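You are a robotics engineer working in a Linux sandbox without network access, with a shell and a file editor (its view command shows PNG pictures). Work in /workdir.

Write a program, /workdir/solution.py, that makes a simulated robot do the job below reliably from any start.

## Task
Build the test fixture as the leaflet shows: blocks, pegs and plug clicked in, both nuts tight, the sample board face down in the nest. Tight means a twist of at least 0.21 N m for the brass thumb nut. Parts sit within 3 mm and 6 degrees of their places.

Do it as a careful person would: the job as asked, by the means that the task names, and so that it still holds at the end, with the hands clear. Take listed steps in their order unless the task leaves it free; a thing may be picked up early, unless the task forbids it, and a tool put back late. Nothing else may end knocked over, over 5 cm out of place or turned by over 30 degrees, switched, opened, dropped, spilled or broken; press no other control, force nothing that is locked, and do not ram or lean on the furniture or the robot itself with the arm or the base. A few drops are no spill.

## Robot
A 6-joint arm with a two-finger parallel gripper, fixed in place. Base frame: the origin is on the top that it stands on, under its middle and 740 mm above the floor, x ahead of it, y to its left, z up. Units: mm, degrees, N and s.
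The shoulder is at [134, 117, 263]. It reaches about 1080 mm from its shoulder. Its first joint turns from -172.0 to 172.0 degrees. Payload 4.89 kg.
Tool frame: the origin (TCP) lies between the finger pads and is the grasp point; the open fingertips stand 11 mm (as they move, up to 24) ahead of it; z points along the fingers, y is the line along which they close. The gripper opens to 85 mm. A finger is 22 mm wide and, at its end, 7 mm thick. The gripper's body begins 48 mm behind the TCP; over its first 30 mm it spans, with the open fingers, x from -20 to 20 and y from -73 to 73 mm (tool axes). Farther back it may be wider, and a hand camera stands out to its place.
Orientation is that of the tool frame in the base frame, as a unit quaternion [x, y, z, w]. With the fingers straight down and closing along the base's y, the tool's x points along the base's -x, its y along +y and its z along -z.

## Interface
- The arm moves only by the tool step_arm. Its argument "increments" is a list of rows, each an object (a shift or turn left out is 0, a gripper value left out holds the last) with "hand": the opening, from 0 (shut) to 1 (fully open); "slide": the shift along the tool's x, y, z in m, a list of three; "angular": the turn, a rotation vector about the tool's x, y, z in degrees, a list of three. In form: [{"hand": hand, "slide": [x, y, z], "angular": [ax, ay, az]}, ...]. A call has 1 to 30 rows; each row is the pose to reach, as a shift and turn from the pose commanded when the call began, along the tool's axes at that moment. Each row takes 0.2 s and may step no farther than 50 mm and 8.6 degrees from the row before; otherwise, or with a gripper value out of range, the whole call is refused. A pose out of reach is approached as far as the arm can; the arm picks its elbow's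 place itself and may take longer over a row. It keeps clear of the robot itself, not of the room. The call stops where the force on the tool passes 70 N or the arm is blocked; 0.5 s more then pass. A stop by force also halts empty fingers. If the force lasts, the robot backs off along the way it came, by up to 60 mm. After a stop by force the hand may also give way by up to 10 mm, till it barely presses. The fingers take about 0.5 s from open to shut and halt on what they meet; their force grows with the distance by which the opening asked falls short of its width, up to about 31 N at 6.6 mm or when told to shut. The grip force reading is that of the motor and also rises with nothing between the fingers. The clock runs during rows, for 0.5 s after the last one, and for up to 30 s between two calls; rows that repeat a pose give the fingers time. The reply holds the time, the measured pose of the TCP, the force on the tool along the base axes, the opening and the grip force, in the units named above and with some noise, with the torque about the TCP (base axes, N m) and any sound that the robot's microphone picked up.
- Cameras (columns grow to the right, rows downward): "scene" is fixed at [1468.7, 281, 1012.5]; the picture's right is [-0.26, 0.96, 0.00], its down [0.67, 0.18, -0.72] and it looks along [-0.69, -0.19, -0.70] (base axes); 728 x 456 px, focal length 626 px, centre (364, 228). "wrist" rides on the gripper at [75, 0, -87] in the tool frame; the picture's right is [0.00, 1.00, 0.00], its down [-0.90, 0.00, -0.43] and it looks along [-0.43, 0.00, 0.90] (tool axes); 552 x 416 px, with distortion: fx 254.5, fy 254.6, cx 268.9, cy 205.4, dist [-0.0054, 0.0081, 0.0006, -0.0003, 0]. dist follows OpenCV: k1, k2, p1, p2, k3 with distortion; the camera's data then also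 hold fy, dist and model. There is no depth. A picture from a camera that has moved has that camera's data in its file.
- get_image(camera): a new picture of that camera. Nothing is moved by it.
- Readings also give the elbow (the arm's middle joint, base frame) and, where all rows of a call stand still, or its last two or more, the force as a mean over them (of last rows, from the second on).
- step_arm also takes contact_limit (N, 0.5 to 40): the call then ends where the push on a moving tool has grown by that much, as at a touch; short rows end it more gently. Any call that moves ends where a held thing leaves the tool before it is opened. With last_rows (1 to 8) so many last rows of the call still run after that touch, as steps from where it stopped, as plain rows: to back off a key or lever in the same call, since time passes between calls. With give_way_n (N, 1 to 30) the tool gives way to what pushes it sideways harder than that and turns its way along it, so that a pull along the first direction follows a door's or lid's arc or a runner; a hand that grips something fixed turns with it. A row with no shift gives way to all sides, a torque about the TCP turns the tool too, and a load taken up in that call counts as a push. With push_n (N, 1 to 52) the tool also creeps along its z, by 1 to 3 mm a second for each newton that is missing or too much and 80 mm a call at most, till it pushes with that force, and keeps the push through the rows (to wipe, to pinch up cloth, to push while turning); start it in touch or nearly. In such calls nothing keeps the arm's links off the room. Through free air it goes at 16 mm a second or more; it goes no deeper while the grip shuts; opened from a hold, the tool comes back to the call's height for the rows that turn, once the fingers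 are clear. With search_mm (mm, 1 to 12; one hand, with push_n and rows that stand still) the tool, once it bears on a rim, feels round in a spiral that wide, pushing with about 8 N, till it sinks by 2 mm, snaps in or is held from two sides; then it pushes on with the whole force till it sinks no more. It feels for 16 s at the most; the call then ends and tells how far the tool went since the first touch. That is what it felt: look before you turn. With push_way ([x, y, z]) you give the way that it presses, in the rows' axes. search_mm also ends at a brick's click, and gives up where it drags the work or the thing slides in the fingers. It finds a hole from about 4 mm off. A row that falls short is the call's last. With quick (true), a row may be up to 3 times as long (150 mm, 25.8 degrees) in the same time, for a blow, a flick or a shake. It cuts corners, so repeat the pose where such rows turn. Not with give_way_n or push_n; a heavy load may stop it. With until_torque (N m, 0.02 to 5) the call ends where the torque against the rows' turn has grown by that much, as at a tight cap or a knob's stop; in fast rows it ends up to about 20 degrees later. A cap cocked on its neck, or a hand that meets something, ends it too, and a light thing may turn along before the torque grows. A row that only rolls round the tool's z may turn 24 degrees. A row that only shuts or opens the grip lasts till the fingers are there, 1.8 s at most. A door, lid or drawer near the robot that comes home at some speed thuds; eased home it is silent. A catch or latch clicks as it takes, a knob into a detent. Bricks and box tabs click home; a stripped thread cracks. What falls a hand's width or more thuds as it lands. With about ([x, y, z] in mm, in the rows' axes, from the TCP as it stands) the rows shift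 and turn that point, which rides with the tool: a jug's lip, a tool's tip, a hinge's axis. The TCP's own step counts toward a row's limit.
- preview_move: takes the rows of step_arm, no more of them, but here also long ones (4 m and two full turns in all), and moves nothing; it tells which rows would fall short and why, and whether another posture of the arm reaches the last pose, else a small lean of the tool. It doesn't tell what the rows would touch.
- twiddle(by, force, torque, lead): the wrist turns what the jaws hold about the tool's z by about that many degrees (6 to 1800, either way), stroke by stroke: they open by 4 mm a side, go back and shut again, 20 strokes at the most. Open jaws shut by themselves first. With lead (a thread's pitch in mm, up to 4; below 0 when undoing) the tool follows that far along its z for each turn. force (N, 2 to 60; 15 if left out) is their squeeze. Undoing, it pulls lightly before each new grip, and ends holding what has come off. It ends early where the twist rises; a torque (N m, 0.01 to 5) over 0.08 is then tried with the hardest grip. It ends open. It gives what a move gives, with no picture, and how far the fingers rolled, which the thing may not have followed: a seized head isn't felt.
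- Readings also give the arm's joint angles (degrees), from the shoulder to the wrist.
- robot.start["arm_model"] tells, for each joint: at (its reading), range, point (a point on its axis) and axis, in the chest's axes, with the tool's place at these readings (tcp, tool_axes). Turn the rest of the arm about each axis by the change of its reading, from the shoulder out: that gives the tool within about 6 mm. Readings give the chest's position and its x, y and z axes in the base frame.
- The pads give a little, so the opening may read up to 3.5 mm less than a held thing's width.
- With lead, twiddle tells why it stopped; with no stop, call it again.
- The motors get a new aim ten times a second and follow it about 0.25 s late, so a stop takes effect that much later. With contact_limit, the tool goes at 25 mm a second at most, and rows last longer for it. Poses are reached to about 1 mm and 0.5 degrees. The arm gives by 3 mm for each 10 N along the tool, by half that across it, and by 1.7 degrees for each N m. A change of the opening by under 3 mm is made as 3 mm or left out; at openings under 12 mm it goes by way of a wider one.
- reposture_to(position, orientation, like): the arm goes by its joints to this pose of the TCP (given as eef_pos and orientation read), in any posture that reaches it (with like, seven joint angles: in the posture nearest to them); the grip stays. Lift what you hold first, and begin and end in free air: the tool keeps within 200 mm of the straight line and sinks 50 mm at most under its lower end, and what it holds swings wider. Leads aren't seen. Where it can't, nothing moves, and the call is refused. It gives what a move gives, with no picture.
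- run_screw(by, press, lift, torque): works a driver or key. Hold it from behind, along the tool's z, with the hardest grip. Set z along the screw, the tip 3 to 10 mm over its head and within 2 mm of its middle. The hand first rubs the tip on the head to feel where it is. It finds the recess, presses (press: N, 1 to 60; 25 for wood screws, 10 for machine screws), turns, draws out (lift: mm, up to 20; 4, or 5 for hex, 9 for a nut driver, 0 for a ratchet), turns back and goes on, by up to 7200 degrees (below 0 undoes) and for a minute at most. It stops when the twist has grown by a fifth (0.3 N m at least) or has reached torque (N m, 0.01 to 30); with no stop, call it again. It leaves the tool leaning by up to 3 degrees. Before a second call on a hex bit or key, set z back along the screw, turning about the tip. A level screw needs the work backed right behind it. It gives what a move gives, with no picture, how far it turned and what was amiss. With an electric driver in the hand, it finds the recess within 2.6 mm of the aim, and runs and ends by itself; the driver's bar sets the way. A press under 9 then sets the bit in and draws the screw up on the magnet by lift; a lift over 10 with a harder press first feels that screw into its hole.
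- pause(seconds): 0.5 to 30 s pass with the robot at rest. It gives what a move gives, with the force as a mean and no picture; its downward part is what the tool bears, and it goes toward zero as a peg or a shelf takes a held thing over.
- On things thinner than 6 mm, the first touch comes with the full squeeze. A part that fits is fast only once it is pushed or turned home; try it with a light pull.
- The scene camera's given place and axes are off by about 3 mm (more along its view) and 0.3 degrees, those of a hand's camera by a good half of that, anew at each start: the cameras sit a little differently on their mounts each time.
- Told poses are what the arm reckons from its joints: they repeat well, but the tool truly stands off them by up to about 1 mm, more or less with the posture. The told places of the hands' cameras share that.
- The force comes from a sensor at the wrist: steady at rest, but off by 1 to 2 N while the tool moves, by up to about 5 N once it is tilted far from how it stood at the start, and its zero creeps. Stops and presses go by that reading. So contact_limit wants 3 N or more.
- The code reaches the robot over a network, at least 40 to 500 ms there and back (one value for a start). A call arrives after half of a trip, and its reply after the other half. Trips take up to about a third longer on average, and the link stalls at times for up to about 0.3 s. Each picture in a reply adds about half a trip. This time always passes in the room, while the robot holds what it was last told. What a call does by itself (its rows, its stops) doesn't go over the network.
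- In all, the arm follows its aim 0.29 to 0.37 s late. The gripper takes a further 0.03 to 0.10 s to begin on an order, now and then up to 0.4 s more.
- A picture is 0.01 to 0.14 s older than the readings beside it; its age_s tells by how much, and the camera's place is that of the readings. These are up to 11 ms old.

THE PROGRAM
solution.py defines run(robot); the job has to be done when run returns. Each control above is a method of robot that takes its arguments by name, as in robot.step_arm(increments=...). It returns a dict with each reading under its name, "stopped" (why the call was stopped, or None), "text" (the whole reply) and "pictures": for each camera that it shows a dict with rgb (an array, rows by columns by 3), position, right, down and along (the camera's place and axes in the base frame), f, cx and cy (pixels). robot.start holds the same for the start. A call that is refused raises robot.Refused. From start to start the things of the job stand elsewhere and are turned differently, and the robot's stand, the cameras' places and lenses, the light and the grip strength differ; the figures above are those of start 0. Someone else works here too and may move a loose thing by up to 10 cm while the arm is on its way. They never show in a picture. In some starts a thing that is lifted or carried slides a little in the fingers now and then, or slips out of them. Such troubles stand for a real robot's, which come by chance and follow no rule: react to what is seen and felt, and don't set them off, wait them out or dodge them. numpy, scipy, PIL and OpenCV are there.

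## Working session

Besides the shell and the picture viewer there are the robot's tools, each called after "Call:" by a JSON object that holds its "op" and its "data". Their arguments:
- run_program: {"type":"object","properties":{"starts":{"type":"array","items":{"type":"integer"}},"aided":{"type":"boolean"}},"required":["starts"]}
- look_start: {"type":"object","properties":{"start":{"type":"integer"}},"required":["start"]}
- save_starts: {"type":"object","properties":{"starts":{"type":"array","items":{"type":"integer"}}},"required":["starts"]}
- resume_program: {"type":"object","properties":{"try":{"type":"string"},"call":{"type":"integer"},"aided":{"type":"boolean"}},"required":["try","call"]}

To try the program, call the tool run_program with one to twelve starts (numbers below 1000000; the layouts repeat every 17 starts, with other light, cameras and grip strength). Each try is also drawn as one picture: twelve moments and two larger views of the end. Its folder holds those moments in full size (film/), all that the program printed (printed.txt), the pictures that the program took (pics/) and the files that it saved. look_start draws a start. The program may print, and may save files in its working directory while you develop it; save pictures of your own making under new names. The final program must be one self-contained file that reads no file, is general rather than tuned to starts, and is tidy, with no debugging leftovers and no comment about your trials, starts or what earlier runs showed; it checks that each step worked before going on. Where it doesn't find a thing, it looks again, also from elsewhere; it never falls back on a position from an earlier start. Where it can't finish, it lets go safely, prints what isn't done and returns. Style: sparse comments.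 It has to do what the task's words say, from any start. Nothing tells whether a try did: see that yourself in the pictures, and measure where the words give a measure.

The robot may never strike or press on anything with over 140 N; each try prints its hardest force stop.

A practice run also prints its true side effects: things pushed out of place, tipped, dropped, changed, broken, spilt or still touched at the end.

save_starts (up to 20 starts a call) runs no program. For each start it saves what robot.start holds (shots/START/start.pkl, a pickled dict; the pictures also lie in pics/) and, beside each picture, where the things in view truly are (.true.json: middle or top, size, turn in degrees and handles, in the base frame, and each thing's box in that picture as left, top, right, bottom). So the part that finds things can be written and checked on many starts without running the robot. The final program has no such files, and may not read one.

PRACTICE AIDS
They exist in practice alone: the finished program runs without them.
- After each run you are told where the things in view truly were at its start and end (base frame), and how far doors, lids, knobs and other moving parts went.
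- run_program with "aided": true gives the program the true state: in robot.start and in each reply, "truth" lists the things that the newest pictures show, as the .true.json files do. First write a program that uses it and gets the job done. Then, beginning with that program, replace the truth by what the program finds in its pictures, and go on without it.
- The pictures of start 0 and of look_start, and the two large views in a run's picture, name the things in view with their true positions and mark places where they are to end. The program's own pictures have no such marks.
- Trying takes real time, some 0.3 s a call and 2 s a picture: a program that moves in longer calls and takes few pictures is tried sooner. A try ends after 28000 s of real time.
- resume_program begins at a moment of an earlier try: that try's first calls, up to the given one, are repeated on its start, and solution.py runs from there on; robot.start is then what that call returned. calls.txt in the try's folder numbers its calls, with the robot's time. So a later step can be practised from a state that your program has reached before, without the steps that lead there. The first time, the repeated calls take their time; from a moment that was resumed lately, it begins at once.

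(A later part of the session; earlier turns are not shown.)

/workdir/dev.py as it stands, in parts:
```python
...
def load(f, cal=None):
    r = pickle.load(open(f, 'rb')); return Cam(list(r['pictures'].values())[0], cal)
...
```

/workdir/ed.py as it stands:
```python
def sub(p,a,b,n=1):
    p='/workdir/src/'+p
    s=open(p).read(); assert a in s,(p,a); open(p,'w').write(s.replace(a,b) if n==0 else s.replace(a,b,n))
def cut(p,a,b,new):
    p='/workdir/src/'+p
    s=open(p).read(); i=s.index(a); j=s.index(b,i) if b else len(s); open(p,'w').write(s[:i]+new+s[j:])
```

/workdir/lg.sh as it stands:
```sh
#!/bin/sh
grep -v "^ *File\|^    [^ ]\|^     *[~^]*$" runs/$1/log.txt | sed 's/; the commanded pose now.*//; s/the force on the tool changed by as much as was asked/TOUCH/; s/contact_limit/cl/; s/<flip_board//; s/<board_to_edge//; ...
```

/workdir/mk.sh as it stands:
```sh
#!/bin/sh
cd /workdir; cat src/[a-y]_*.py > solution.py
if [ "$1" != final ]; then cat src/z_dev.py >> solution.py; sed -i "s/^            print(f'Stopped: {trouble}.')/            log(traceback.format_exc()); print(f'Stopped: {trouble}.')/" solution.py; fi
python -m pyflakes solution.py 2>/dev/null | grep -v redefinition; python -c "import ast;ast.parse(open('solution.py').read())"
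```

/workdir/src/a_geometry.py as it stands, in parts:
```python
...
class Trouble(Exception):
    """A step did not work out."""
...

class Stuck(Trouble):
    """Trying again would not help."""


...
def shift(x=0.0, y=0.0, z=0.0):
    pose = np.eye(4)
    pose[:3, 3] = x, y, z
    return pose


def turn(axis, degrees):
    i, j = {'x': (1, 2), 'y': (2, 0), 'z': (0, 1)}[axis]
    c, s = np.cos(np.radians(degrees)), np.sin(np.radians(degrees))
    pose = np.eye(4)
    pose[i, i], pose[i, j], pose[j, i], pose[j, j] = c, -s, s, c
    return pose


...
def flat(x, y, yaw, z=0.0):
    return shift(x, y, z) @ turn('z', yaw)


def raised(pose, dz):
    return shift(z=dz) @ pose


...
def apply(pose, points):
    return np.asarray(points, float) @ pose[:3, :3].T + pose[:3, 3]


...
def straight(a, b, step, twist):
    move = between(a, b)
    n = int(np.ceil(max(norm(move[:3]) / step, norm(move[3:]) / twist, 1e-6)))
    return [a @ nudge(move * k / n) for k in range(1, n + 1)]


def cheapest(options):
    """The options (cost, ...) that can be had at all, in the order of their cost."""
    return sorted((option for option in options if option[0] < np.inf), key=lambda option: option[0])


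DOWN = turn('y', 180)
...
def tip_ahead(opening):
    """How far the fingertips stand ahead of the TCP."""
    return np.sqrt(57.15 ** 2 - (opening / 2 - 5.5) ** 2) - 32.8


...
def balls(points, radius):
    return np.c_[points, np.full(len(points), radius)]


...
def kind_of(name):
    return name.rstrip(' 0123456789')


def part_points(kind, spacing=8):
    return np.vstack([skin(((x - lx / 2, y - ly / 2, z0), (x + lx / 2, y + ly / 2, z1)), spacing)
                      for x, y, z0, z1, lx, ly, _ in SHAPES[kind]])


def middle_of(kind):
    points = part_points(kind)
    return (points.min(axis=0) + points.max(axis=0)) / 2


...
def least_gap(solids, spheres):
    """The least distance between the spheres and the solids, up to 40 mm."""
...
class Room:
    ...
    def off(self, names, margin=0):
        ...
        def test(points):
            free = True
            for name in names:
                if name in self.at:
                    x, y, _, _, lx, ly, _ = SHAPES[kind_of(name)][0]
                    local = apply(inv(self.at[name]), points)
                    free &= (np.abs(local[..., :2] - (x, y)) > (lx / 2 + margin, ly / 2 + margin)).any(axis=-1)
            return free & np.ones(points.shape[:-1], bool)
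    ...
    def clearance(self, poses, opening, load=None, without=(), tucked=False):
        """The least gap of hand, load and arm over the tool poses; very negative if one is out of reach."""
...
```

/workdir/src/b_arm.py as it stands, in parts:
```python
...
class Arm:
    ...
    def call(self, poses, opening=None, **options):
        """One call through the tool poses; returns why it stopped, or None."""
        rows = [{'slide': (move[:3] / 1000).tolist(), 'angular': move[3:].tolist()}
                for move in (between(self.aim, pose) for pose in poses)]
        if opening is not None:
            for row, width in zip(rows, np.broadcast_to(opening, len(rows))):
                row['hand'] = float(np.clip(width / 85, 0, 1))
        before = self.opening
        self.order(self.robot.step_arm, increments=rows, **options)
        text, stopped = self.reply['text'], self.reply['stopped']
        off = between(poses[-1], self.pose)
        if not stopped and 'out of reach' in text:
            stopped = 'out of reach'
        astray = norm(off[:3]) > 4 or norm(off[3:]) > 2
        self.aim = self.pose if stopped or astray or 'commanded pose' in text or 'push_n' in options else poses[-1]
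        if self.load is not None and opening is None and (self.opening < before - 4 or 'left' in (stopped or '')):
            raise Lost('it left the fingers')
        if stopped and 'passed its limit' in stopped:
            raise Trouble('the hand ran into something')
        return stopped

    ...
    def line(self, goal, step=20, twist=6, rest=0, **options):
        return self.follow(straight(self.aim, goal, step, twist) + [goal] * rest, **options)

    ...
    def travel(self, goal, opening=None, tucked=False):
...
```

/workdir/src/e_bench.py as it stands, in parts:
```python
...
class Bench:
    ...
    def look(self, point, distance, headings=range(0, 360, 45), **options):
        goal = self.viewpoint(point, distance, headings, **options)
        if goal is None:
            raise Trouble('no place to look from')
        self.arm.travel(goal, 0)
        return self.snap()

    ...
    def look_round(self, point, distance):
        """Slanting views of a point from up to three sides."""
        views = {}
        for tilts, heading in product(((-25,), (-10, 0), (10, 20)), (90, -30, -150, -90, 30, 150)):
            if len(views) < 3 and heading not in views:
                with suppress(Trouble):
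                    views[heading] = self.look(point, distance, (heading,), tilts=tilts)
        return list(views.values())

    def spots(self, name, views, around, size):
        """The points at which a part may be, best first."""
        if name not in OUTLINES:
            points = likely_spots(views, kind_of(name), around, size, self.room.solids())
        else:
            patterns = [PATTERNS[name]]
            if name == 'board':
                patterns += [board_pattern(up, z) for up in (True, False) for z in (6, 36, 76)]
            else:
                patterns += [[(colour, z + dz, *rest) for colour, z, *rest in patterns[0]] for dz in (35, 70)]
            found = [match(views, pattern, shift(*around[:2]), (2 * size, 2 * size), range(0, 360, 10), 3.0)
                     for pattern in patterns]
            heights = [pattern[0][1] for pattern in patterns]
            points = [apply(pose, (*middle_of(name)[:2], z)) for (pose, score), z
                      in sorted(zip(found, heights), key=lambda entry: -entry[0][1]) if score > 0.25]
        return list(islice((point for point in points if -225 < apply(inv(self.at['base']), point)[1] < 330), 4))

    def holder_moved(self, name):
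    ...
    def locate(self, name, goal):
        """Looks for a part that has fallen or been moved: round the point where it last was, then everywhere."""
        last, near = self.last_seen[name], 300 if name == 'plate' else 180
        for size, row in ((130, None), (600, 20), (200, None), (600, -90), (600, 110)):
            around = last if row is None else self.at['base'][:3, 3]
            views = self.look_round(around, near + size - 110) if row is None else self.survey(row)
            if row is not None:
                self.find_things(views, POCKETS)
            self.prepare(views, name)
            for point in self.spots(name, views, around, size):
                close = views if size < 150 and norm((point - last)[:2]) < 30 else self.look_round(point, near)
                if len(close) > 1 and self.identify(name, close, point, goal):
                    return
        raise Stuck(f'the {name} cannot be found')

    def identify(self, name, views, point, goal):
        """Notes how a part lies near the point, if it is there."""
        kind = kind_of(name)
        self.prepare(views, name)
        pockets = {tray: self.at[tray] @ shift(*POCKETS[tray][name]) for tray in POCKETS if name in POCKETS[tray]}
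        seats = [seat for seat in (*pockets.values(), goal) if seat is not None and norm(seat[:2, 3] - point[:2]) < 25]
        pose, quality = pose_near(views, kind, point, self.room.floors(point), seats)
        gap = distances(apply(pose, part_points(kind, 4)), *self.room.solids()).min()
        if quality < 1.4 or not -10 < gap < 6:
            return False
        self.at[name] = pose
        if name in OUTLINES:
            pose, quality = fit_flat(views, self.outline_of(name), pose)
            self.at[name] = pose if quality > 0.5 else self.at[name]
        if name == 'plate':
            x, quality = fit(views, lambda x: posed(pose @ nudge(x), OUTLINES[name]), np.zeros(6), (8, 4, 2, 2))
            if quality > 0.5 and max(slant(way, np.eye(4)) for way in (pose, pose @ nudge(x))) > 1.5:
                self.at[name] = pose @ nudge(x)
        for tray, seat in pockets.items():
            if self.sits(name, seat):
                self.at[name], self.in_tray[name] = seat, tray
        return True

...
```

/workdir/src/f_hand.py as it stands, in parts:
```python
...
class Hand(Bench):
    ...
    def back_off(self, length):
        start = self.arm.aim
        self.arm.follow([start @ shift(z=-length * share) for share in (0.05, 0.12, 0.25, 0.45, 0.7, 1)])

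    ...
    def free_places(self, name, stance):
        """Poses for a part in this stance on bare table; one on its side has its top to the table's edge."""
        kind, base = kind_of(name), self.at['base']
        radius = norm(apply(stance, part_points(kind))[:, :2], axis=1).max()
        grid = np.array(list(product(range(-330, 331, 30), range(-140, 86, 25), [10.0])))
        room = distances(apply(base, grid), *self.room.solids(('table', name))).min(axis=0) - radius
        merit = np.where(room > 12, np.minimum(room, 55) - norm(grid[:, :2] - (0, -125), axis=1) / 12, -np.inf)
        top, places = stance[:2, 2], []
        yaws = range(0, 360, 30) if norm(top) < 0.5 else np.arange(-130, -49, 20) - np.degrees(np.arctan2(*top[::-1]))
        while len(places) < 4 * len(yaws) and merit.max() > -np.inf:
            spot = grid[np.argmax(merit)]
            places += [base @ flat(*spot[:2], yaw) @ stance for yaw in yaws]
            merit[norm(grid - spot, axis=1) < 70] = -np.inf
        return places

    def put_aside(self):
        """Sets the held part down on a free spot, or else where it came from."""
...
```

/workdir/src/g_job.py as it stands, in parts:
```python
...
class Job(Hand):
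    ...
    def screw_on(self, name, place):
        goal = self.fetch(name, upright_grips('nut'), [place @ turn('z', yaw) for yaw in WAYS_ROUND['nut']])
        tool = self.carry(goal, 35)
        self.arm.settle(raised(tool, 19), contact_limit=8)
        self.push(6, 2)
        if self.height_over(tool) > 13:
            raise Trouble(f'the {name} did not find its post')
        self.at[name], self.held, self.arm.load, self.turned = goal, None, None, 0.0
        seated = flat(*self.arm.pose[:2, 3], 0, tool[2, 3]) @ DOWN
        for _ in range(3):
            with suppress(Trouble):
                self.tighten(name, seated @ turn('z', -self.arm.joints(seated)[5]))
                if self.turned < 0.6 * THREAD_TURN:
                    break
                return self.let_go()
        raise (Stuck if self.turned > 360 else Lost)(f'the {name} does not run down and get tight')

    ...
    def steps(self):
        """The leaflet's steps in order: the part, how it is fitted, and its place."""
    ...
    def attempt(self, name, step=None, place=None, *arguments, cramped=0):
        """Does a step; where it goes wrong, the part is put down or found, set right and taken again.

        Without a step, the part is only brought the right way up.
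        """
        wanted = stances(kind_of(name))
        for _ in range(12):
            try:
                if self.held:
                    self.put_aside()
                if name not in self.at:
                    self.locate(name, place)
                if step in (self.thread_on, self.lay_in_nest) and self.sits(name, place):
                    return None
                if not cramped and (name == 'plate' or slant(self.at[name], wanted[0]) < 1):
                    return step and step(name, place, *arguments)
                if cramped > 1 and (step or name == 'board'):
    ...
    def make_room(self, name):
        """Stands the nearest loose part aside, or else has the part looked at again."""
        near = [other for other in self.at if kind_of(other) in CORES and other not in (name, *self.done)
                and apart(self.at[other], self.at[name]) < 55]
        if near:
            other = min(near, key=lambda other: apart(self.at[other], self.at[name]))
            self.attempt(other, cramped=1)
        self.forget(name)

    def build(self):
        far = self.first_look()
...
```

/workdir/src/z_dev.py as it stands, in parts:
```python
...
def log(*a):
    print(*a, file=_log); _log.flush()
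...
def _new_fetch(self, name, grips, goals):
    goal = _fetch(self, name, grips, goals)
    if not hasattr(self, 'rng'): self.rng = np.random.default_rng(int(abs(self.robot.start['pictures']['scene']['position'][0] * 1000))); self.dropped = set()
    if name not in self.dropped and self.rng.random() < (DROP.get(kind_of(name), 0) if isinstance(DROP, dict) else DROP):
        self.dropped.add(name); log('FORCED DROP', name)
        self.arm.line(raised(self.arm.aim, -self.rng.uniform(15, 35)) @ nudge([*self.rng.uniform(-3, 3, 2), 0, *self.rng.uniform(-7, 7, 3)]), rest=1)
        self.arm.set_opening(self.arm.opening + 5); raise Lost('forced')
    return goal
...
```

```bash
cd /workdir; cat > /tmp/e1.py <<'EOF'
from ed import *
sub('a_geometry.py', '''class Stuck(Trouble):''', '''class Bump(Trouble):
    """The hand has run into something."""


class Stuck(Trouble):''')
sub('b_arm.py', "raise Trouble('the hand ran into something')", "raise Bump('the hand ran into something')")
sub('e_bench.py', """                with suppress(Trouble):
                    views[heading] = self.look(point, distance, (heading,), tilts=tilts)
""", """                try:
                    views[heading] = self.look(point, distance, (heading,), tilts=tilts)
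                except Bump:
                    self.arm.line(raised(self.arm.aim, 100))
                    break
                except Trouble:
                    continue
""")
sub('e_bench.py', """        return list(islice((point for point in points if -225 < apply(inv(self.at['base']), point)[1] < 330), 4))
""", """        return list(islice(filter(self.on_bench, points), 4))

    def on_bench(self, point, margin=0):
        x, y, _ = apply(inv(self.at['base']), point)
        return abs(x) < 470 - margin and -225 + margin < y < 330
""")
sub('e_bench.py', "for size, row in ((130, None), (600, 20), (200, None), (600, -90), (600, 110)):",
 "for size, row, least in ((130, None, 1.4), (600, 20, 1.4), (200, None, 1.2), (600, -90, 1.2), (600, 110, 1.2)):")
sub('e_bench.py', "self.identify(name, close, point, goal):", "self.identify(name, close, point, goal, least):")
sub('e_bench.py', "def identify(self, name, views, point, goal):", "def identify(self, name, views, point, goal, least):")
sub('e_bench.py', "if quality < 1.4 or", "if quality < least or")
sub('f_hand.py', """        top, places = stance[:2, 2], []
""", """        if name in self.at:
            merit[norm((apply(base, grid) - self.at[name][:3, 3])[:, :2], axis=1) < 35] = -np.inf
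        top, places = stance[:2, 2], []
""")
sub('f_hand.py', """            places += [base @ flat(*spot[:2], yaw) @ stance for yaw in yaws]
            merit[norm(grid - spot, axis=1) < 70] = -np.inf
""", """            handy = any(self.room.clearance([base @ flat(*spot[:2], yaw, 30) @ DOWN], 50, without=(name,)) > 2
                        for yaw in range(0, 360, 90))
            places += [base @ flat(*spot[:2], yaw) @ stance for yaw in yaws if handy]
            merit[norm(grid - spot, axis=1) < (70 if handy else 1)] = -np.inf
""")
open('/workdir/src/f_hand.py','a').write('''
    def drag(self, name):
        """Puts the shut fingertips on a part and draws it away from what stands next to it."""
        place, solids = self.at[name], self.room.solids(('table', name))
        points = apply(place, part_points(kind_of(name)))
        middle = apply(place, (-16, 0, 0) if name == 'board' else middle_of(kind_of(name)))
        middle[2] = points[norm(points[:, :2] - middle[:2], axis=1) < 10, 2].max()
        options = []
        for angle in range(0, 360, 20):
            move = apply(turn('z', angle), (50, 0, 0))
            gaps = [least_gap(solids, balls(points + share * move, 0)) for share in np.linspace(0, 1, 6)]
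            if min(gaps) > gaps[0] - 2 and self.on_bench(middle + move, 70):
                options.append((-sum(gaps), move))
        for (_, move), tilt, yaw in product(cheapest(options)[:4], (0, 15, -15), range(0, 360, 30)):
            tool = shift(*middle) @ turn('z', yaw) @ DOWN @ turn('y', tilt) @ shift(z=-tip_ahead(0) - abs(tilt) / 5)
            way = [shift(*share * move) @ tool for share in np.linspace(0, 1, 20)]
            if self.room.clearance([raised(tool, 50), *way[::3]], 0, without=(name, 'table')) > 0.5:
                self.arm.travel(raised(tool, 50), 0)
                self.arm.line(raised(tool, 10), step=10, contact_limit=4)
                self.arm.line(raised(tool, -6), step=2, contact_limit=4)
                self.arm.call([raised(pose, (self.arm.aim - tool)[2, 3]) for pose in way], push_n=7)
                self.at[name] = shift(*move) @ place
                return self.back_off(60)
        return None
''')
sub('g_job.py', '''        """Stands the nearest loose part aside, or else has the part looked at again."""''', '''        """Stands the nearest loose part aside, or else draws the part into the open."""''')
sub('g_job.py', """            self.attempt(other, cramped=1)
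""", """            self.attempt(other, cramped=1)
        else:
            self.drag(name)
""")
EOF
python /tmp/e1.py; cat > mkres.py <<'EOF'
"""mkres.py RUN 'code' : dev solution that restores the job's map from the run's last picture, then runs code."""
import sys, glob, pickle, base64, os
r = pickle.load(open(sorted(glob.glob(f'runs/{sys.argv[1]}/*.pkl'))[-1], 'rb'))
s = base64.b64encode(pickle.dumps({k: r[k] for k in ('at', 'lens', 'tint', 'in_tray')})).decode()
os.system('./mk.sh')
open('solution.py', 'a').write(f'''
import base64
def _run(robot):
    r = pickle.loads(base64.b64decode({s!r})); job = Job(robot)
    job.at.update(r['at']); job.lens_error, job.tint, job.in_tray = r['lens'], r['tint'], r['in_tray']
    job.arm.tucked = robot.start['joint angles'][5] < 0
    S = {{name: step for name, *step in job.steps()}}
    {sys.argv[2]}
    print('OK')
''')
EOF
python mkres.py 043_start114 "job.at.pop('board',0); job.last_seen['board']=np.array([365,-65,10.]); job.attempt('board')"; tail -1 runs/043_start114/calls.txt;  tail -3 runs/043_start120/calls.txt; tail -1 runs/043_start103/calls.txt; grep -n "def back_off" -A3 src/f_hand.py
```

```text
80 310.4 s get_image
532 1418.8 s get_image
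533 1430.6 s step_arm
534 1432.6 s step_arm
302 791.1 s step_arm
139:    def back_off(self, length):
140-        start = self.arm.aim
141-        self.arm.follow([start @ shift(z=-length * share) for share in (0.05, 0.12, 0.25, 0.45, 0.7, 1)])
142-
```

Call:
{"op": "resume_program", "data": {"try": "043_start114", "call": 78, "aided": true}}

```text
start 114: the program ran to its end; ended at 377 s after 21 calls; force stops 3, the hardest at 82 N; side effects: none; picture: runs/044_start114/film.png
truly, at the start (base frame, mm): nest plate middle [651.0, 398.0, 16.0], turned 50.0 degrees; green spring middle [711.0, 247.0, 19.0], turned 27.0 degrees; green spring middle [746.0, 265.0, 19.0], turned 27.0 degrees; green spring middle [782.0, 283.0, 19.0], turned 27.0 degrees; green spring middle [818.0, 301.0, 19.0], turned 27.0 degrees; sample board middle [271.0, -79.0, 19.0], turned -61.0 degrees; red probe block middle [393.0, -177.0, 23.0], turned 64.0 degrees; yellow probe block middle [427.0, -109.0, 23.0], turned 64.0 degrees; blue probe block middle [359.0, -245.0, 23.0], turned 64.0 degrees; coil coupler middle [376.0, -211.0, 19.0], turned 64.0 degrees; brass thumb nut middle [882.0, 277.0, 21.0], turned 27.0 degrees; brass thumb nut middle [860.0, 322.0, 21.0], turned 27.0 degrees; white guide peg middle [733.0, 202.0, 18.0], turned 27.0 degrees; white guide peg middle [769.0, 220.0, 18.0], turned 27.0 degrees; white guide peg middle [805.0, 238.0, 18.0], turned 27.0 degrees; white guide peg middle [840.0, 256.0, 18.0], turned 27.0 degrees
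truly, at the end (base frame, mm): nest plate middle [651.0, 400.0, 16.0], turned 50.0 degrees; green spring middle [723.0, 222.0, 19.0], turned 37.0 degrees; green spring middle [755.0, 247.0, 19.0], turned 36.0 degrees; green spring middle [787.0, 271.0, 19.0], turned 36.0 degrees; green spring middle [820.0, 294.0, 19.0], turned 36.0 degrees; sample board middle [365.0, -65.0, 9.0], turned -23.0 degrees; red probe block middle [393.0, -177.0, 23.0], turned 64.0 degrees; yellow probe block middle [427.0, -109.0, 23.0], turned 64.0 degrees; blue probe block middle [359.0, -245.0, 23.0], turned 64.0 degrees; coil coupler middle [376.0, -211.0, 19.0], turned 64.0 degrees; brass thumb nut middle [887.0, 281.0, 21.0], turned 36.0 degrees; brass thumb nut middle [858.0, 321.0, 21.0], turned 36.0 degrees; white guide peg middle [752.0, 183.0, 18.0], turned 36.0 degrees; white guide peg middle [784.0, 207.0, 18.0], turned 36.0 degrees; white guide peg middle [816.0, 230.0, 18.0], turned 36.0 degrees; white guide peg middle [849.0, 254.0, 18.0], turned 36.0 degrees
<run_path>.Stuck: no room to turn the board over
```

```bash
cd /workdir; ./lg.sh 044_start114 190 | grep -v "match\|no place\|^ *fit" | sed 's/order<//' | head -36
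```

```text
1 t314 travel<look<look_round<locate 28  [390.1,3.6,364.5] F [2.6,4.0,6.8] tq [0.5,0.72,-0.43] o 9.6 g 38.7 stops so far: 1,the hardest at 78 N; stopped in row 24: the force on the too
TROUBLE Bump ('the hand ran into something',) travel<look<look_round<locate
2 t317 look_round<locate 5  [389.3,2.9,473.6] F [0.3,1.2,-2.6] tq [-0.39,0.07,0.01] o 3.0 g 34.6 stops so far: 1,the hardest at 78 N
3 t320 travel<look<overview<survey 12  [462.1,86.7,372.7] F [-1.7,-0.6,5.2] tq [-0.79,0.54,-0.02] o 9.2 g 36.4 stops so far: 2,the hardest at 78 N; stopped in row 12: the force on the 
TROUBLE Bump ('the hand ran into something',) travel<look<overview<survey<locate
4 t323 travel<look<overview<survey 13  [665.7,294.0,347.8] F [-0.2,0.3,-2.2] tq [-0.21,-0.3,0.01] o 3.0 g 33.9 stops so far: 2,the hardest at 78 N
5 PIC 001_look_ 
6 t333 travel<look<look_round<locate 28  [505.1,59.2,229.4] F [-0.1,0.3,0.3] tq [-0.04,0.04,0.0] o 0.0 g 32.1 stops so far: 2,the hardest at 78 N; stopped in row 28: the held thing lef
TROUBLE Trouble ('stopped in row 28: the held thing left the tool; the commanded pose is now the measured one',) travel<look<look_round<locate
7 t338 travel<look<look_round<locate 19  [386.2,12.8,169.7] F [0.4,0.1,-0.8] tq [-0.07,0.09,-0.01] o 0.0 g 31.6 stops so far: 2,the hardest at 78 N
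8 PIC 002_look_ 
TROUBLE Trouble ('no free way',) travel<look<look_round<locate
9 t344 travel<look<look_round<locate 7  [385.4,5.4,106.7] F [-0.2,0.6,0.6] tq [-0.07,-0.01,0.02] o 0.0 g 31.8 stops so far: 2,the hardest at 78 N
10 PIC 003_look_ 
11 t349 travel<look<overview<survey 20  [519.1,29.0,344.3] F [0.0,0.1,0.0] tq [-0.03,0.01,-0.01] o 0.0 g 30.9 stops so far: 2,the hardest at 78 N
12 PIC 004_look_ 
13 t353 travel<look<overview<survey 13  [724.1,234.0,344.6] F [0.2,0.2,0.3] tq [-0.05,0.02,0.0] o 0.0 g 31.6 stops so far: 2,the hardest at 78 N
14 PIC 005_look_ 
TROUBLE Trouble ('no free way',) travel<look<look_round<locate
15 t360 travel<look<look_round<locate 25  [696.7,185.3,335.5] F [-0.1,2.4,3.4] tq [-0.26,0.02,-0.03] o 0.0 g 31.7 stops so far: 3,the hardest at 82 N; stopped in row 6: the force on th
TROUBLE Bump ('the hand ran into something',) travel<look<look_round<locate
16 t362 look_round<locate 6  [694.7,188.1,438.4] F [0.3,0.6,0.2] tq [-0.1,0.06,0.0] o 0.0 g 31.5 stops so far: 3,the hardest at 82 N
17 t367 travel<look<look_round<locate 24  [383.5,-36.9,174.5] F [0.1,0.2,0.0] tq [-0.05,0.04,0.01] o 0.0 g 31.1 stops so far: 3,the hardest at 82 N
18 PIC 006_look_ 
19 t375 travel<look<look_round<locate 28  [396.4,11.3,207.7] F [0.2,0.9,0.0] tq [-0.16,0.05,0.01] o 0.0 g 31.2 stops so far: 3,the hardest at 82 N
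20 t377 travel<look<look_round<locate 6  [396.9,12.9,158.0] F [0.4,0.4,0.4] tq [-0.06,0.07,0.01] o 0.0 g 31.1 stops so far: 3,the hardest at 82 N
21 PIC 007_look_ 
POSE board 2 q2.15 [365. -65.   8.] tilt 1 err [ 0.4  0.1 -0.9] true tilt 5 7s
TROUBLE Stuck ('no room to turn the board over',) free_edge
Traceback (most recent call last):
<run_path>.Stuck: no room to turn the board over
```

```bash
cd /workdir; python - <<'EOF'
s=open('mkres.py').read()
s=s.replace("r = pickle.load(open(sorted(glob.glob(f'runs/{sys.argv[1]}/*.pkl'))[-1], 'rb'))","""L = open(f'runs/{sys.argv[1]}/log.txt').read().split('could not be fitted')[0].split('\\n')
n, _, pic = [l for l in L if ' PIC ' in l][-1].split()[:3]; print('call', n, pic)
r = pickle.load(open(f'runs/{sys.argv[1]}/{pic}.pkl', 'rb'))""")
open('mkres.py','w').write(s)
EOF
python mkres.py 043_start120 pass; python mkres.py 043_start103 pass; python mkres.py 043_start114 "job.at.pop('board',0); job.last_seen['board']=np.array([365,-65,10.]); job.attempt('board')"
```

```text
call 532 099_look_
call 296 064_set_down_nut1
call 65 020_look_
```

```bash
cd /workdir; tail -9 solution.py | cut -c1-170; ls runs | tail -3
```

```text
import base64
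def _run(robot):
    r = pickle.loads(base64.b64decode('gASVQREAAAAAAAB9lCiMAmF0lH2UKIwFc3RhbmSUjBZudW1weS5fY29yZS5tdWx0aWFycmF5lIwMX3JlY29uc3RydWN0lJOUjAVudW1weZSMB25kYXJyYXmUk5RLAIWUQwF
    job.at.update(r['at']); job.lens_error, job.tint, job.in_tray = r['lens'], r['tint'], r['in_tray']
    job.arm.tucked = robot.start['joint angles'][5] < 0
    S = {name: step for name, *step in job.steps()}
    job.at.pop('board',0); job.last_seen['board']=np.array([365,-65,10.]); job.attempt('board')
    print('OK')
043_start118
043_start120
044_start114
```

Call:
{"op": "resume_program", "data": {"try": "043_start114", "call": 65, "aided": true}}

```text
start 114: the program ran to its end; ended at 284 s after 8 calls; force stops 0; side effects: none; picture: runs/045_start114/film.png
truly, at the start (base frame, mm): nest plate middle [651.0, 398.0, 16.0], turned 50.0 degrees; green spring middle [711.0, 247.0, 19.0], turned 27.0 degrees; green spring middle [746.0, 265.0, 19.0], turned 27.0 degrees; green spring middle [782.0, 283.0, 19.0], turned 27.0 degrees; green spring middle [818.0, 301.0, 19.0], turned 27.0 degrees; sample board middle [271.0, -79.0, 19.0], turned -61.0 degrees; red probe block middle [393.0, -177.0, 23.0], turned 64.0 degrees; yellow probe block middle [427.0, -109.0, 23.0], turned 64.0 degrees; blue probe block middle [359.0, -245.0, 23.0], turned 64.0 degrees; coil coupler middle [376.0, -211.0, 19.0], turned 64.0 degrees; brass thumb nut middle [882.0, 277.0, 21.0], turned 27.0 degrees; brass thumb nut middle [860.0, 322.0, 21.0], turned 27.0 degrees; white guide peg middle [733.0, 202.0, 18.0], turned 27.0 degrees; white guide peg middle [769.0, 220.0, 18.0], turned 27.0 degrees; white guide peg middle [805.0, 238.0, 18.0], turned 27.0 degrees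; white guide peg middle [840.0, 256.0, 18.0], turned 27.0 degrees
truly, at the end (base frame, mm): nest plate middle [651.0, 398.0, 16.0], turned 50.0 degrees; green spring middle [711.0, 247.0, 19.0], turned 27.0 degrees; green spring middle [746.0, 265.0, 19.0], turned 27.0 degrees; green spring middle [782.0, 283.0, 19.0], turned 27.0 degrees; green spring middle [818.0, 301.0, 19.0], turned 27.0 degrees; sample board middle [365.0, -65.0, 9.0], turned -23.0 degrees; red probe block middle [393.0, -177.0, 23.0], turned 64.0 degrees; yellow probe block middle [427.0, -109.0, 23.0], turned 64.0 degrees; blue probe block middle [359.0, -245.0, 23.0], turned 64.0 degrees; coil coupler middle [376.0, -211.0, 19.0], turned 64.0 degrees; brass thumb nut middle [882.0, 277.0, 21.0], turned 27.0 degrees; brass thumb nut middle [860.0, 322.0, 21.0], turned 27.0 degrees; white guide peg middle [733.0, 202.0, 18.0], turned 27.0 degrees; white guide peg middle [769.0, 220.0, 18.0], turned 27.0 degrees; white guide peg middle [805.0, 238.0, 18.0], turned 27.0 degrees; white guide peg middle [840.0, 256.0, 18.0], turned 27.0 degrees
KeyError: 'scene'
```

```bash
cd /workdir; sed -i "s/self.robot.start\['pictures'\]\['scene'\]\['position'\]/self.robot.start['pictures'].get('scene', {'position': (1, 2, 3)})['position']/g" src/z_dev.py; python mkres.py 043_start114 "job.at.pop('board',0); job.last_seen['board']=np.array([365,-65,10.]); job.attempt('board')"
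```

```text
call 65 020_look_
```

Call:
{"op": "resume_program", "data": {"try": "043_start114", "call": 65, "aided": true}}

```text
start 114: the program ran to its end; ended at 565 s after 90 calls; force stops 0; side effects: none; picture: runs/046_start114/film.png
truly, at the start (base frame, mm): nest plate middle [651.0, 398.0, 16.0], turned 50.0 degrees; green spring middle [711.0, 247.0, 19.0], turned 27.0 degrees; green spring middle [746.0, 265.0, 19.0], turned 27.0 degrees; green spring middle [782.0, 283.0, 19.0], turned 27.0 degrees; green spring middle [818.0, 301.0, 19.0], turned 27.0 degrees; sample board middle [271.0, -79.0, 19.0], turned -61.0 degrees; red probe block middle [393.0, -177.0, 23.0], turned 64.0 degrees; yellow probe block middle [427.0, -109.0, 23.0], turned 64.0 degrees; blue probe block middle [359.0, -245.0, 23.0], turned 64.0 degrees; coil coupler middle [376.0, -211.0, 19.0], turned 64.0 degrees; brass thumb nut middle [882.0, 277.0, 21.0], turned 27.0 degrees; brass thumb nut middle [860.0, 322.0, 21.0], turned 27.0 degrees; white guide peg middle [733.0, 202.0, 18.0], turned 27.0 degrees; white guide peg middle [769.0, 220.0, 18.0], turned 27.0 degrees; white guide peg middle [805.0, 238.0, 18.0], turned 27.0 degrees; white guide peg middle [840.0, 256.0, 18.0], turned 27.0 degrees
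truly, at the end (base frame, mm): nest plate middle [651.0, 398.0, 16.0], turned 50.0 degrees; green spring middle [711.0, 247.0, 19.0], turned 27.0 degrees; green spring middle [746.0, 265.0, 19.0], turned 27.0 degrees; green spring middle [782.0, 283.0, 19.0], turned 27.0 degrees; green spring middle [818.0, 301.0, 19.0], turned 27.0 degrees; sample board middle [553.0, -14.0, 5.0], turned 164.0 degrees; red probe block middle [393.0, -177.0, 23.0], turned 64.0 degrees; yellow probe block middle [427.0, -109.0, 23.0], turned 64.0 degrees; blue probe block middle [359.0, -245.0, 23.0], turned 64.0 degrees; coil coupler middle [376.0, -211.0, 19.0], turned 64.0 degrees; brass thumb nut middle [882.0, 277.0, 21.0], turned 27.0 degrees; brass thumb nut middle [860.0, 322.0, 21.0], turned 27.0 degrees; white guide peg middle [733.0, 202.0, 18.0], turned 27.0 degrees; white guide peg middle [769.0, 220.0, 18.0], turned 27.0 degrees; white guide peg middle [805.0, 238.0, 18.0], turned 27.0 degrees; white guide peg middle [840.0, 256.0, 18.0], turned 27.0 degrees
OK
```

```bash
cd /workdir; d=$(ls runs | tail -1); ./lg.sh $d 170 | grep -v "match\|no place\|^ *fit\|look_round\|PIC" | sed 's/order<//' | head -30
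```

```text
POSE board 3 q1.81 [365. -65.   5.] tilt 0 err [-0.1 -0.3 -3.8] true tilt 5 12s
TROUBLE Cramped ('no room to take the board',) plan<fetch
TROUBLE Cramped ('no room to take the board',) plan<fetch<regrasp
TROUBLE Cramped ('no room to take the board',) plan<fetch<regrasp
TROUBLE Cramped ('no room to take the board',) regrasp
9 t303 travel<drag<make_room 28  [359.0,-79.6,78.4] F [-0.3,0.6,1.0] tq [-0.12,-0.04,0.0] o 0.0 g 30.2 
10 t304 travel<drag<make_room 2  [358.9,-79.5,78.3] F [-0.2,0.6,0.9] tq [-0.11,-0.02,0.01] o 0.0 g 29.9 
11 t307 drag<make_room 4 {'cl': 4} [359.0,-78.9,38.0] F [0.0,0.7,0.4] tq [-0.12,-0.01,0.01] o 0.0 g 29.3 
12 t309 drag<make_room 8 {'cl': 4} [358.8,-78.9,31.7] F [0.2,0.0,1.2] tq [-0.06,0.0,0.02] o 0.0 g 29.4 stopped in row 6: TOUCH
13 t313 drag<make_room 20 {'push_n': 7} [333.5,-123.1,27.5] F [0.2,1.4,0.0] tq [-0.21,0.05,0.0] o 0.0 g 30.6 
14 t315 back_off<drag<make_room 6  [333.4,-123.3,88.0] F [-0.5,0.5,-0.2] tq [-0.1,-0.06,-0.01] o 0.0 g 30.5 
POSE board 3 q1.88 [351. -70.   5.] tilt 0 err [-0.3 -0.1  0.2] true tilt 0 10s
TROUBLE Cramped ('no room to take the board',) plan<fetch
TROUBLE Cramped ('no room to take the board',) plan<fetch<regrasp
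TROUBLE Cramped ('no room to take the board',) plan<fetch<regrasp
TROUBLE Cramped ('no room to take the board',) regrasp
31 t382 travel<drag<make_room 28  [350.0,-84.1,80.0] F [0.1,1.0,0.8] tq [-0.16,-0.01,0.05] o 0.0 g 29.8 
32 t383 travel<drag<make_room 1  [350.0,-84.0,80.1] F [0.2,0.8,0.6] tq [-0.14,0.0,0.04] o 0.0 g 30.5 
33 t385 drag<make_room 5 {'cl': 4} [350.1,-84.2,40.4] F [0.0,1.1,0.3] tq [-0.17,-0.02,0.04] o 0.0 g 30.6 
34 t387 drag<make_room 8 {'cl': 4} [350.2,-84.1,31.2] F [-0.5,0.6,1.4] tq [-0.11,-0.13,0.03] o 0.0 g 29.3 stopped in row 7: TOUCH
35 t392 drag<make_room 20 {'push_n': 7} [339.8,-133.0,30.8] F [-0.4,2.6,4.7] tq [-0.13,-0.12,0.04] o 0.0 g 28.7 
36 t394 back_off<drag<make_room 6  [355.3,-133.1,87.7] F [-0.6,0.6,0.4] tq [-0.12,-0.1,0.01] o 0.0 g 30.1 
POSE board 3 q1.94 [ 340. -104.    5.] tilt 0 err [-0.1 -0.1  0.2] true tilt 0 10s
TROUBLE Cramped ('no room to take the board',) plan<fetch
TROUBLE Cramped ('no room to take the board',) plan<fetch<regrasp
TROUBLE Cramped ('no room to take the board',) plan<fetch<regrasp
TROUBLE Cramped ('no room to take the board',) regrasp
45 t437 travel<drag<make_room 28  [338.6,-118.3,78.7] F [-0.1,1.2,0.8] tq [-0.19,-0.05,0.04] o 0.0 g 30.1 
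46 t438 travel<drag<make_room 1  [338.7,-118.4,78.7] F [-0.1,1.5,0.8] tq [-0.22,-0.05,0.06] o 0.0 g 30.1 
47 t440 drag<make_room 4 {'cl': 4} [339.1,-118.3,39.1] F [-0.1,0.8,0.4] tq [-0.13,-0.03,0.02] o 0.0 g 29.6 
```

```bash
cd /workdir; d=$(ls runs | tail -1); grep -h "POSE\|push_n" runs/$d/log.txt | cut -c1-130; cat > /tmp/e1.py <<'EOF'
from ed import *
cut('f_hand.py', """        options = []
        for angle in range(0, 360, 20):""", """        for (_, move), tilt, yaw in product(""", """        options = []
        for angle, length in product(range(0, 360, 15), (40, 80, 120)):
            move = apply(turn('z', angle), (length, 0, 0))
            gaps = [least_gap(solids, balls(points + share * move, 0)) for share in np.linspace(0, 1, 13)]
            if min(gaps) > min(gaps[0], 3) - 2 and self.on_bench(middle + move, 70):
                options.append((length / 20 - gaps[-1], move))
""")
sub('f_hand.py', "for share in np.linspace(0, 1, 20)]\n            if self.room.clearance([raised(tool, 50)", "for share in np.linspace(0, 1, 30)]\n            if self.room.clearance([raised(tool, 50)")
sub('f_hand.py', """                self.arm.call([raised(pose, (self.arm.aim - tool)[2, 3]) for pose in way], push_n=7)
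""", """                self.arm.call([self.arm.aim] * 5, push_n=9)
                self.arm.call([raised(pose, (self.arm.aim - tool)[2, 3]) for pose in way], push_n=9)
""")
sub('g_job.py', """        for _ in range(12):
            try:
                if self.held:""", """        for _ in range(18):
            try:
                if self.held:""")
EOF
python /tmp/e1.py; python mkres.py 043_start114 "job.at.pop('board',0); job.last_seen['board']=np.array([365,-65,10.]); job.attempt('board')"
```

```text
POSE board 3 q1.81 [365. -65.   5.] tilt 0 err [-0.1 -0.3 -3.8] true tilt 5 12s
13 t313 order<drag<make_room 20 {'push_n': 7} [333.5, -123.1, 27.5] F [0.2, 1.4, 0.0] tq [-0.21, 0.05, 0.0] o 0.0 g 30.6 
POSE board 3 q1.88 [351. -70.   5.] tilt 0 err [-0.3 -0.1  0.2] true tilt 0 10s
35 t392 order<drag<make_room 20 {'push_n': 7} [339.8, -133.0, 30.8] F [-0.4, 2.6, 4.7] tq [-0.13, -0.12, 0.04] o 0.0 g 28.7 
POSE board 3 q1.94 [ 340. -104.    5.] tilt 0 err [-0.1 -0.1  0.2] true tilt 0 10s
49 t447 order<drag<make_room 20 {'push_n': 7} [313.3, -160.6, 31.0] F [0.9, 2.4, 6.5] tq [-0.03, -0.09, 0.02] o 0.0 g 29.0 
POSE board 3 q1.99 [ 314. -147.    5.] tilt 0 err [0.1 0.2 0.2] true tilt 0 9s
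call 65 020_look_
```

Call:
{"op": "resume_program", "data": {"try": "043_start114", "call": 65, "aided": true}}

```text
start 114: the program ran to its end; ended at 435 s after 45 calls; force stops 4, the hardest at 70 N; side effects: none; picture: runs/047_start114/film.png
truly, at the start (base frame, mm): nest plate middle [651.0, 398.0, 16.0], turned 50.0 degrees; green spring middle [711.0, 247.0, 19.0], turned 27.0 degrees; green spring middle [746.0, 265.0, 19.0], turned 27.0 degrees; green spring middle [782.0, 283.0, 19.0], turned 27.0 degrees; green spring middle [818.0, 301.0, 19.0], turned 27.0 degrees; sample board middle [271.0, -79.0, 19.0], turned -61.0 degrees; red probe block middle [393.0, -177.0, 23.0], turned 64.0 degrees; yellow probe block middle [427.0, -109.0, 23.0], turned 64.0 degrees; blue probe block middle [359.0, -245.0, 23.0], turned 64.0 degrees; coil coupler middle [376.0, -211.0, 19.0], turned 64.0 degrees; brass thumb nut middle [882.0, 277.0, 21.0], turned 27.0 degrees; brass thumb nut middle [860.0, 322.0, 21.0], turned 27.0 degrees; white guide peg middle [733.0, 202.0, 18.0], turned 27.0 degrees; white guide peg middle [769.0, 220.0, 18.0], turned 27.0 degrees; white guide peg middle [805.0, 238.0, 18.0], turned 27.0 degrees; white guide peg middle [840.0, 256.0, 18.0], turned 27.0 degrees
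truly, at the end (base frame, mm): nest plate middle [651.0, 398.0, 16.0], turned 50.0 degrees; green spring middle [711.0, 247.0, 19.0], turned 27.0 degrees; green spring middle [746.0, 265.0, 19.0], turned 27.0 degrees; green spring middle [782.0, 283.0, 19.0], turned 27.0 degrees; green spring middle [818.0, 301.0, 19.0], turned 27.0 degrees; sample board middle [323.0, -90.0, 5.0], turned -50.0 degrees; red probe block middle [393.0, -177.0, 23.0], turned 64.0 degrees; yellow probe block middle [427.0, -109.0, 23.0], turned 64.0 degrees; blue probe block middle [359.0, -245.0, 23.0], turned 64.0 degrees; coil coupler middle [376.0, -211.0, 19.0], turned 64.0 degrees; brass thumb nut middle [882.0, 277.0, 21.0], turned 27.0 degrees; brass thumb nut middle [860.0, 322.0, 21.0], turned 27.0 degrees; white guide peg middle [733.0, 202.0, 18.0], turned 27.0 degrees; white guide peg middle [769.0, 220.0, 18.0], turned 27.0 degrees; white guide peg middle [805.0, 238.0, 18.0], turned 27.0 degrees; white guide peg middle [840.0, 256.0, 18.0], turned 27.0 degrees
<run_path>.Bump: the hand ran into something
```

```bash
cd /workdir; d=$(ls runs | tail -1); grep -h "POSE\|push_n" runs/$d/log.txt | cut -c1-150;  python mkres.py 043_start120 "job.at.pop('board',0); job.done=[n for n in S if n!='board']; job.last_seen['board']=np.array([317,-739,10.]); job.attempt('board', *S['board'])"
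```

```text
POSE board 3 q1.82 [365. -65.   5.] tilt 0 err [ 0.   0.1 -3.8] true tilt 5 13s
13 t312 order<drag<make_room 5 {'push_n': 9} [358.6, -79.0, 31.5] F [-1.4, 1.4, 10.3] tq [-0.08, -0.02, 0.0] o 0.0 g 30.2 
14 t316 order<drag<make_room 30 {'push_n': 9} [326.9, -136.0, 24.2] F [-0.2, 0.3, 0.3] tq [-0.08, -0.01, 0.0] o 0.0 g 30.6 stops so far: 1, the hardes
POSE board 3 q1.95 [348. -69.   5.] tilt 0 err [0.1 0.6 0.2] true tilt 0 11s
28 t370 order<drag<make_room 5 {'push_n': 9} [347.6, -83.9, 30.7] F [1.7, 2.4, 7.5] tq [-0.05, -0.05, 0.02] o 0.0 g 28.4 stops so far: 1, the hardest 
29 t375 order<drag<make_room 30 {'push_n': 9} [310.0, -146.6, 26.0] F [2.7, 2.1, 11.1] tq [-0.1, -0.04, 0.04] o 0.0 g 29.7 stops so far: 2, the hardes
POSE board 3 q2.01 [337. -78.   5.] tilt 0 err [-0.   0.6  0.2] true tilt 0 11s
43 t429 order<drag<make_room 5 {'push_n': 9} [333.4, -91.0, 31.0] F [2.0, 2.4, 7.8] tq [-0.05, -0.05, 0.03] o 0.0 g 29.6 stops so far: 2, the hardest 
44 t434 order<drag<make_room 30 {'push_n': 9} [290.2, -161.4, 27.5] F [-2.2, 3.4, 0.3] tq [-0.32, -0.19, 0.07] o 0.0 g 30.9 stops so far: 3, the harde
    self.arm.call([raised(pose, (self.arm.aim - tool)[2, 3]) for pose in way], push_n=9)
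call 532 099_look_
```

Call:
{"op": "resume_program", "data": {"try": "043_start120", "call": 532, "aided": true}}

```text
start 120: the program ran to its end; ended at 1526 s after 37 calls; force stops 0; side effects: none; picture: runs/048_start120/film.png
truly, at the start (base frame, mm): nest plate middle [286.0, -156.0, 16.0], turned 87.0 degrees; green spring middle [441.0, -330.0, 19.0], turned 92.0 degrees; green spring middle [440.0, -290.0, 19.0], turned 92.0 degrees; green spring middle [439.0, -250.0, 19.0], turned 92.0 degrees; green spring middle [438.0, -210.0, 19.0], turned 92.0 degrees; sample board middle [262.0, -733.0, 19.0], turned 4.0 degrees; red probe block middle [390.0, -760.0, 23.0], turned 113.0 degrees; yellow probe block middle [360.0, -690.0, 23.0], turned 113.0 degrees; blue probe block middle [420.0, -830.0, 23.0], turned 113.0 degrees; coil coupler middle [405.0, -795.0, 19.0], turned 113.0 degrees; brass thumb nut middle [486.0, -161.0, 21.0], turned 92.0 degrees; brass thumb nut middle [436.0, -163.0, 21.0], turned 92.0 degrees; white guide peg middle [491.0, -328.0, 18.0], turned 92.0 degrees; white guide peg middle [490.0, -288.0, 18.0], turned 92.0 degrees; white guide peg middle [489.0, -248.0, 18.0], turned 92.0 degrees; white guide peg middle [488.0, -208.0, 18.0], turned 92.0 degrees
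truly, at the end (base frame, mm): nest plate middle [320.0, -480.0, 72.0], turned 90.0 degrees; green spring middle [370.0, -560.0, 45.0], turned 90.0 degrees; sample board middle [320.0, -480.0, 71.0], turned 180.0 degrees; brass thumb nut middle [370.0, -560.0, 73.0], turned 6.0 degrees; brass thumb nut middle [270.0, -400.0, 73.0], turned 65.0 degrees; white guide peg middle [285.0, -510.0, 71.0], turned 90.0 degrees; white guide peg middle [356.0, -510.0, 71.0], turned -90.0 degrees; white guide peg middle [302.0, -450.0, 71.0], turned -180.0 degrees; white guide peg middle [356.0, -450.0, 71.0], turned 0.0 degrees; coding plug middle [320.0, -356.0, 47.0], turned 90.0 degrees; leaflet middle [86.0, -538.0, 133.0], turned 97.0 degrees; sample rest middle [258.0, -733.0, 7.0], turned 97.0 degrees; spring holder middle [464.0, -244.0, 7.0], turned 92.0 degrees; probe block holder middle [389.0, -761.0, 7.0], turned 113.0 degrees
OK
```

```bash
cd /workdir; d=$(ls runs | tail -1); grep -h "POSE\|push_n\|TROUBLE" runs/$d/log.txt | grep -v "no place\|plan<" | cut -c1-150
```

```text
POSE board 3 q2.23 [ 317. -740.    9.] tilt 162 err [ 0.3 -0.5 -2. ] true tilt 161 12s
TROUBLE Cramped ('no room to take the board',) regrasp
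TROUBLE Cramped ('no room to take the board',) regrasp
11 t1463 order<drag<make_room 5 {'push_n': 9} [309.8, -725.6, 42.6] F [-0.4, 2.2, 9.0] tq [0.02, 0.03, 0.01] o 0.0 g 20.5 
12 t1470 order<drag<make_room 30 {'push_n': 9} [340.5, -840.4, 33.4] F [0.4, 3.6, 8.5] tq [-0.09, 0.02, 0.05] o 0.0 g 16.2 
POSE board 3 q2.42 [ 341. -842.    5.] tilt 175 err [0.9 0.3 0.1] true tilt 174 8s
```

```bash
cd /workdir; grep -h "drag" runs/047_start114/log.txt | sed 's/order<//; s/<make_room//; s/tq \[[^]]*\]//' | cut -c1-330 | sed -n '3,7p;11,13p'; python - <<'EOF'
import cv2,glob,numpy as np
f=sorted(glob.glob('runs/047_start114/0*.png'))
ims=[cv2.resize(cv2.imread(f[k]),None,fx=.7,fy=.7) for k in (0,1,3,4)]
cv2.imwrite('v/a.png',np.hstack(ims))
EOF
```

```text
11 t308 drag 4 {'contact_limit': 4} [359.0, -79.1, 38.5] F [-0.4, 0.9, 1.0]  o 0.0 g 29.3 
12 t310 drag 8 {'contact_limit': 4} [358.7, -79.0, 31.7] F [0.7, 0.4, 1.0]  o 0.0 g 29.4 stopped in row 6: the force on the tool changed by as much as was asked; the commanded pose now lies on the row's line, as far along as the tool got
13 t312 drag 5 {'push_n': 9} [358.6, -79.0, 31.5] F [-1.4, 1.4, 10.3]  o 0.0 g 30.2 
14 t316 drag 30 {'push_n': 9} [326.9, -136.0, 24.2] F [-0.2, 0.3, 0.3]  o 0.0 g 30.6 stops so far: 1, the hardest at 70 N; stopped in row 19: the force on the tool passed its limit at 70 N (the readings are from after the stop); the commanded pose is now the measured one
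TROUBLE Bump ('the hand ran into something',) drag
27 t369 drag 8 {'contact_limit': 4} [347.9, -83.6, 30.8] F [0.0, 0.5, 1.2]  o 0.0 g 29.6 stops so far: 1, the hardest at 70 N; stopped in row 7: the force on the tool changed by as much as was asked; the commanded pose now lies on the row's line, as far along as the tool got
28 t370 drag 5 {'push_n': 9} [347.6, -83.9, 30.7] F [1.7, 2.4, 7.5]  o 0.0 g 28.4 stops so far: 1, the hardest at 70 N
29 t375 drag 30 {'push_n': 9} [310.0, -146.6, 26.0] F [2.7, 2.1, 11.1]  o 0.0 g 29.7 stops so far: 2, the hardest at 70 N; stopped in row 21: the force on the tool passed its limit at 70 N (the readings are from after the stop); the commanded pose is now the measured one
```

View /workdir/v/a.png

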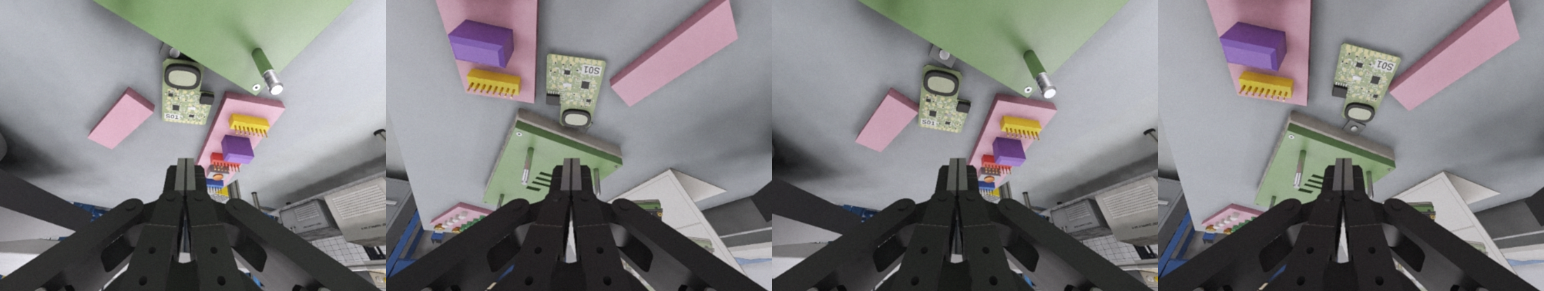

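```bash
cd /workdir; cat > /tmp/e1.py <<'EOF'
from ed import *
cut('f_hand.py', """            way = [shift(*share * move) @ tool""", None, """            way = [raised(tool, 50), tool, *straight(tool, shift(*move) @ tool, 10, 5)]
            if self.room.clearance(way, 0, without=(name, 'table')) > 0.5:
                self.arm.travel(way[0], 0)
                self.arm.line(raised(tool, 10), step=10, contact_limit=4)
                self.arm.line(raised(tool, -6), step=2, contact_limit=4)
                self.arm.call([self.arm.aim] * 5, push_n=6)
                self.arm.line(shift(*move) @ self.arm.aim, step=1.5, contact_limit=15)
                self.at[name] = shift(*move / 2) @ place
                self.back_off(60)
                break
""")
sub('g_job.py', """            try:
                if self.held:
                    self.put_aside()
                if name not in self.at:""", """            try:
                if self.held:
                    self.put_aside()
                if name not in self.at:""")
EOF
python /tmp/e1.py; python mkres.py 043_start114 "job.at.pop('board',0); job.last_seen['board']=np.array([365,-65,10.]); job.attempt('board')"
```

```text
call 65 020_look_
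```

Call:
{"op": "resume_program", "data": {"try": "043_start114", "call": 65, "aided": true}}

```text
start 114: the program ran to its end; ended at 719 s after 121 calls; force stops 0; side effects: none; picture: runs/049_start114/film.png
truly, at the start (base frame, mm): nest plate middle [651.0, 398.0, 16.0], turned 50.0 degrees; green spring middle [711.0, 247.0, 19.0], turned 27.0 degrees; green spring middle [746.0, 265.0, 19.0], turned 27.0 degrees; green spring middle [782.0, 283.0, 19.0], turned 27.0 degrees; green spring middle [818.0, 301.0, 19.0], turned 27.0 degrees; sample board middle [271.0, -79.0, 19.0], turned -61.0 degrees; red probe block middle [393.0, -177.0, 23.0], turned 64.0 degrees; yellow probe block middle [427.0, -109.0, 23.0], turned 64.0 degrees; blue probe block middle [359.0, -245.0, 23.0], turned 64.0 degrees; coil coupler middle [376.0, -211.0, 19.0], turned 64.0 degrees; brass thumb nut middle [882.0, 277.0, 21.0], turned 27.0 degrees; brass thumb nut middle [860.0, 322.0, 21.0], turned 27.0 degrees; white guide peg middle [733.0, 202.0, 18.0], turned 27.0 degrees; white guide peg middle [769.0, 220.0, 18.0], turned 27.0 degrees; white guide peg middle [805.0, 238.0, 18.0], turned 27.0 degrees; white guide peg middle [840.0, 256.0, 18.0], turned 27.0 degrees
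truly, at the end (base frame, mm): nest plate middle [651.0, 398.0, 16.0], turned 50.0 degrees; green spring middle [711.0, 247.0, 19.0], turned 27.0 degrees; green spring middle [746.0, 265.0, 19.0], turned 27.0 degrees; green spring middle [782.0, 283.0, 19.0], turned 27.0 degrees; green spring middle [818.0, 301.0, 19.0], turned 27.0 degrees; sample board middle [254.0, -199.0, 5.0], turned -23.0 degrees; red probe block middle [393.0, -177.0, 23.0], turned 64.0 degrees; yellow probe block middle [427.0, -109.0, 23.0], turned 64.0 degrees; blue probe block middle [359.0, -245.0, 23.0], turned 64.0 degrees; coil coupler middle [376.0, -211.0, 19.0], turned 64.0 degrees; brass thumb nut middle [882.0, 277.0, 21.0], turned 27.0 degrees; brass thumb nut middle [860.0, 322.0, 21.0], turned 27.0 degrees; white guide peg middle [733.0, 202.0, 18.0], turned 27.0 degrees; white guide peg middle [769.0, 220.0, 18.0], turned 27.0 degrees; white guide peg middle [805.0, 238.0, 18.0], turned 27.0 degrees; white guide peg middle [840.0, 256.0, 18.0], turned 27.0 degrees
<run_path>.Trouble: the board could not be fitted
```

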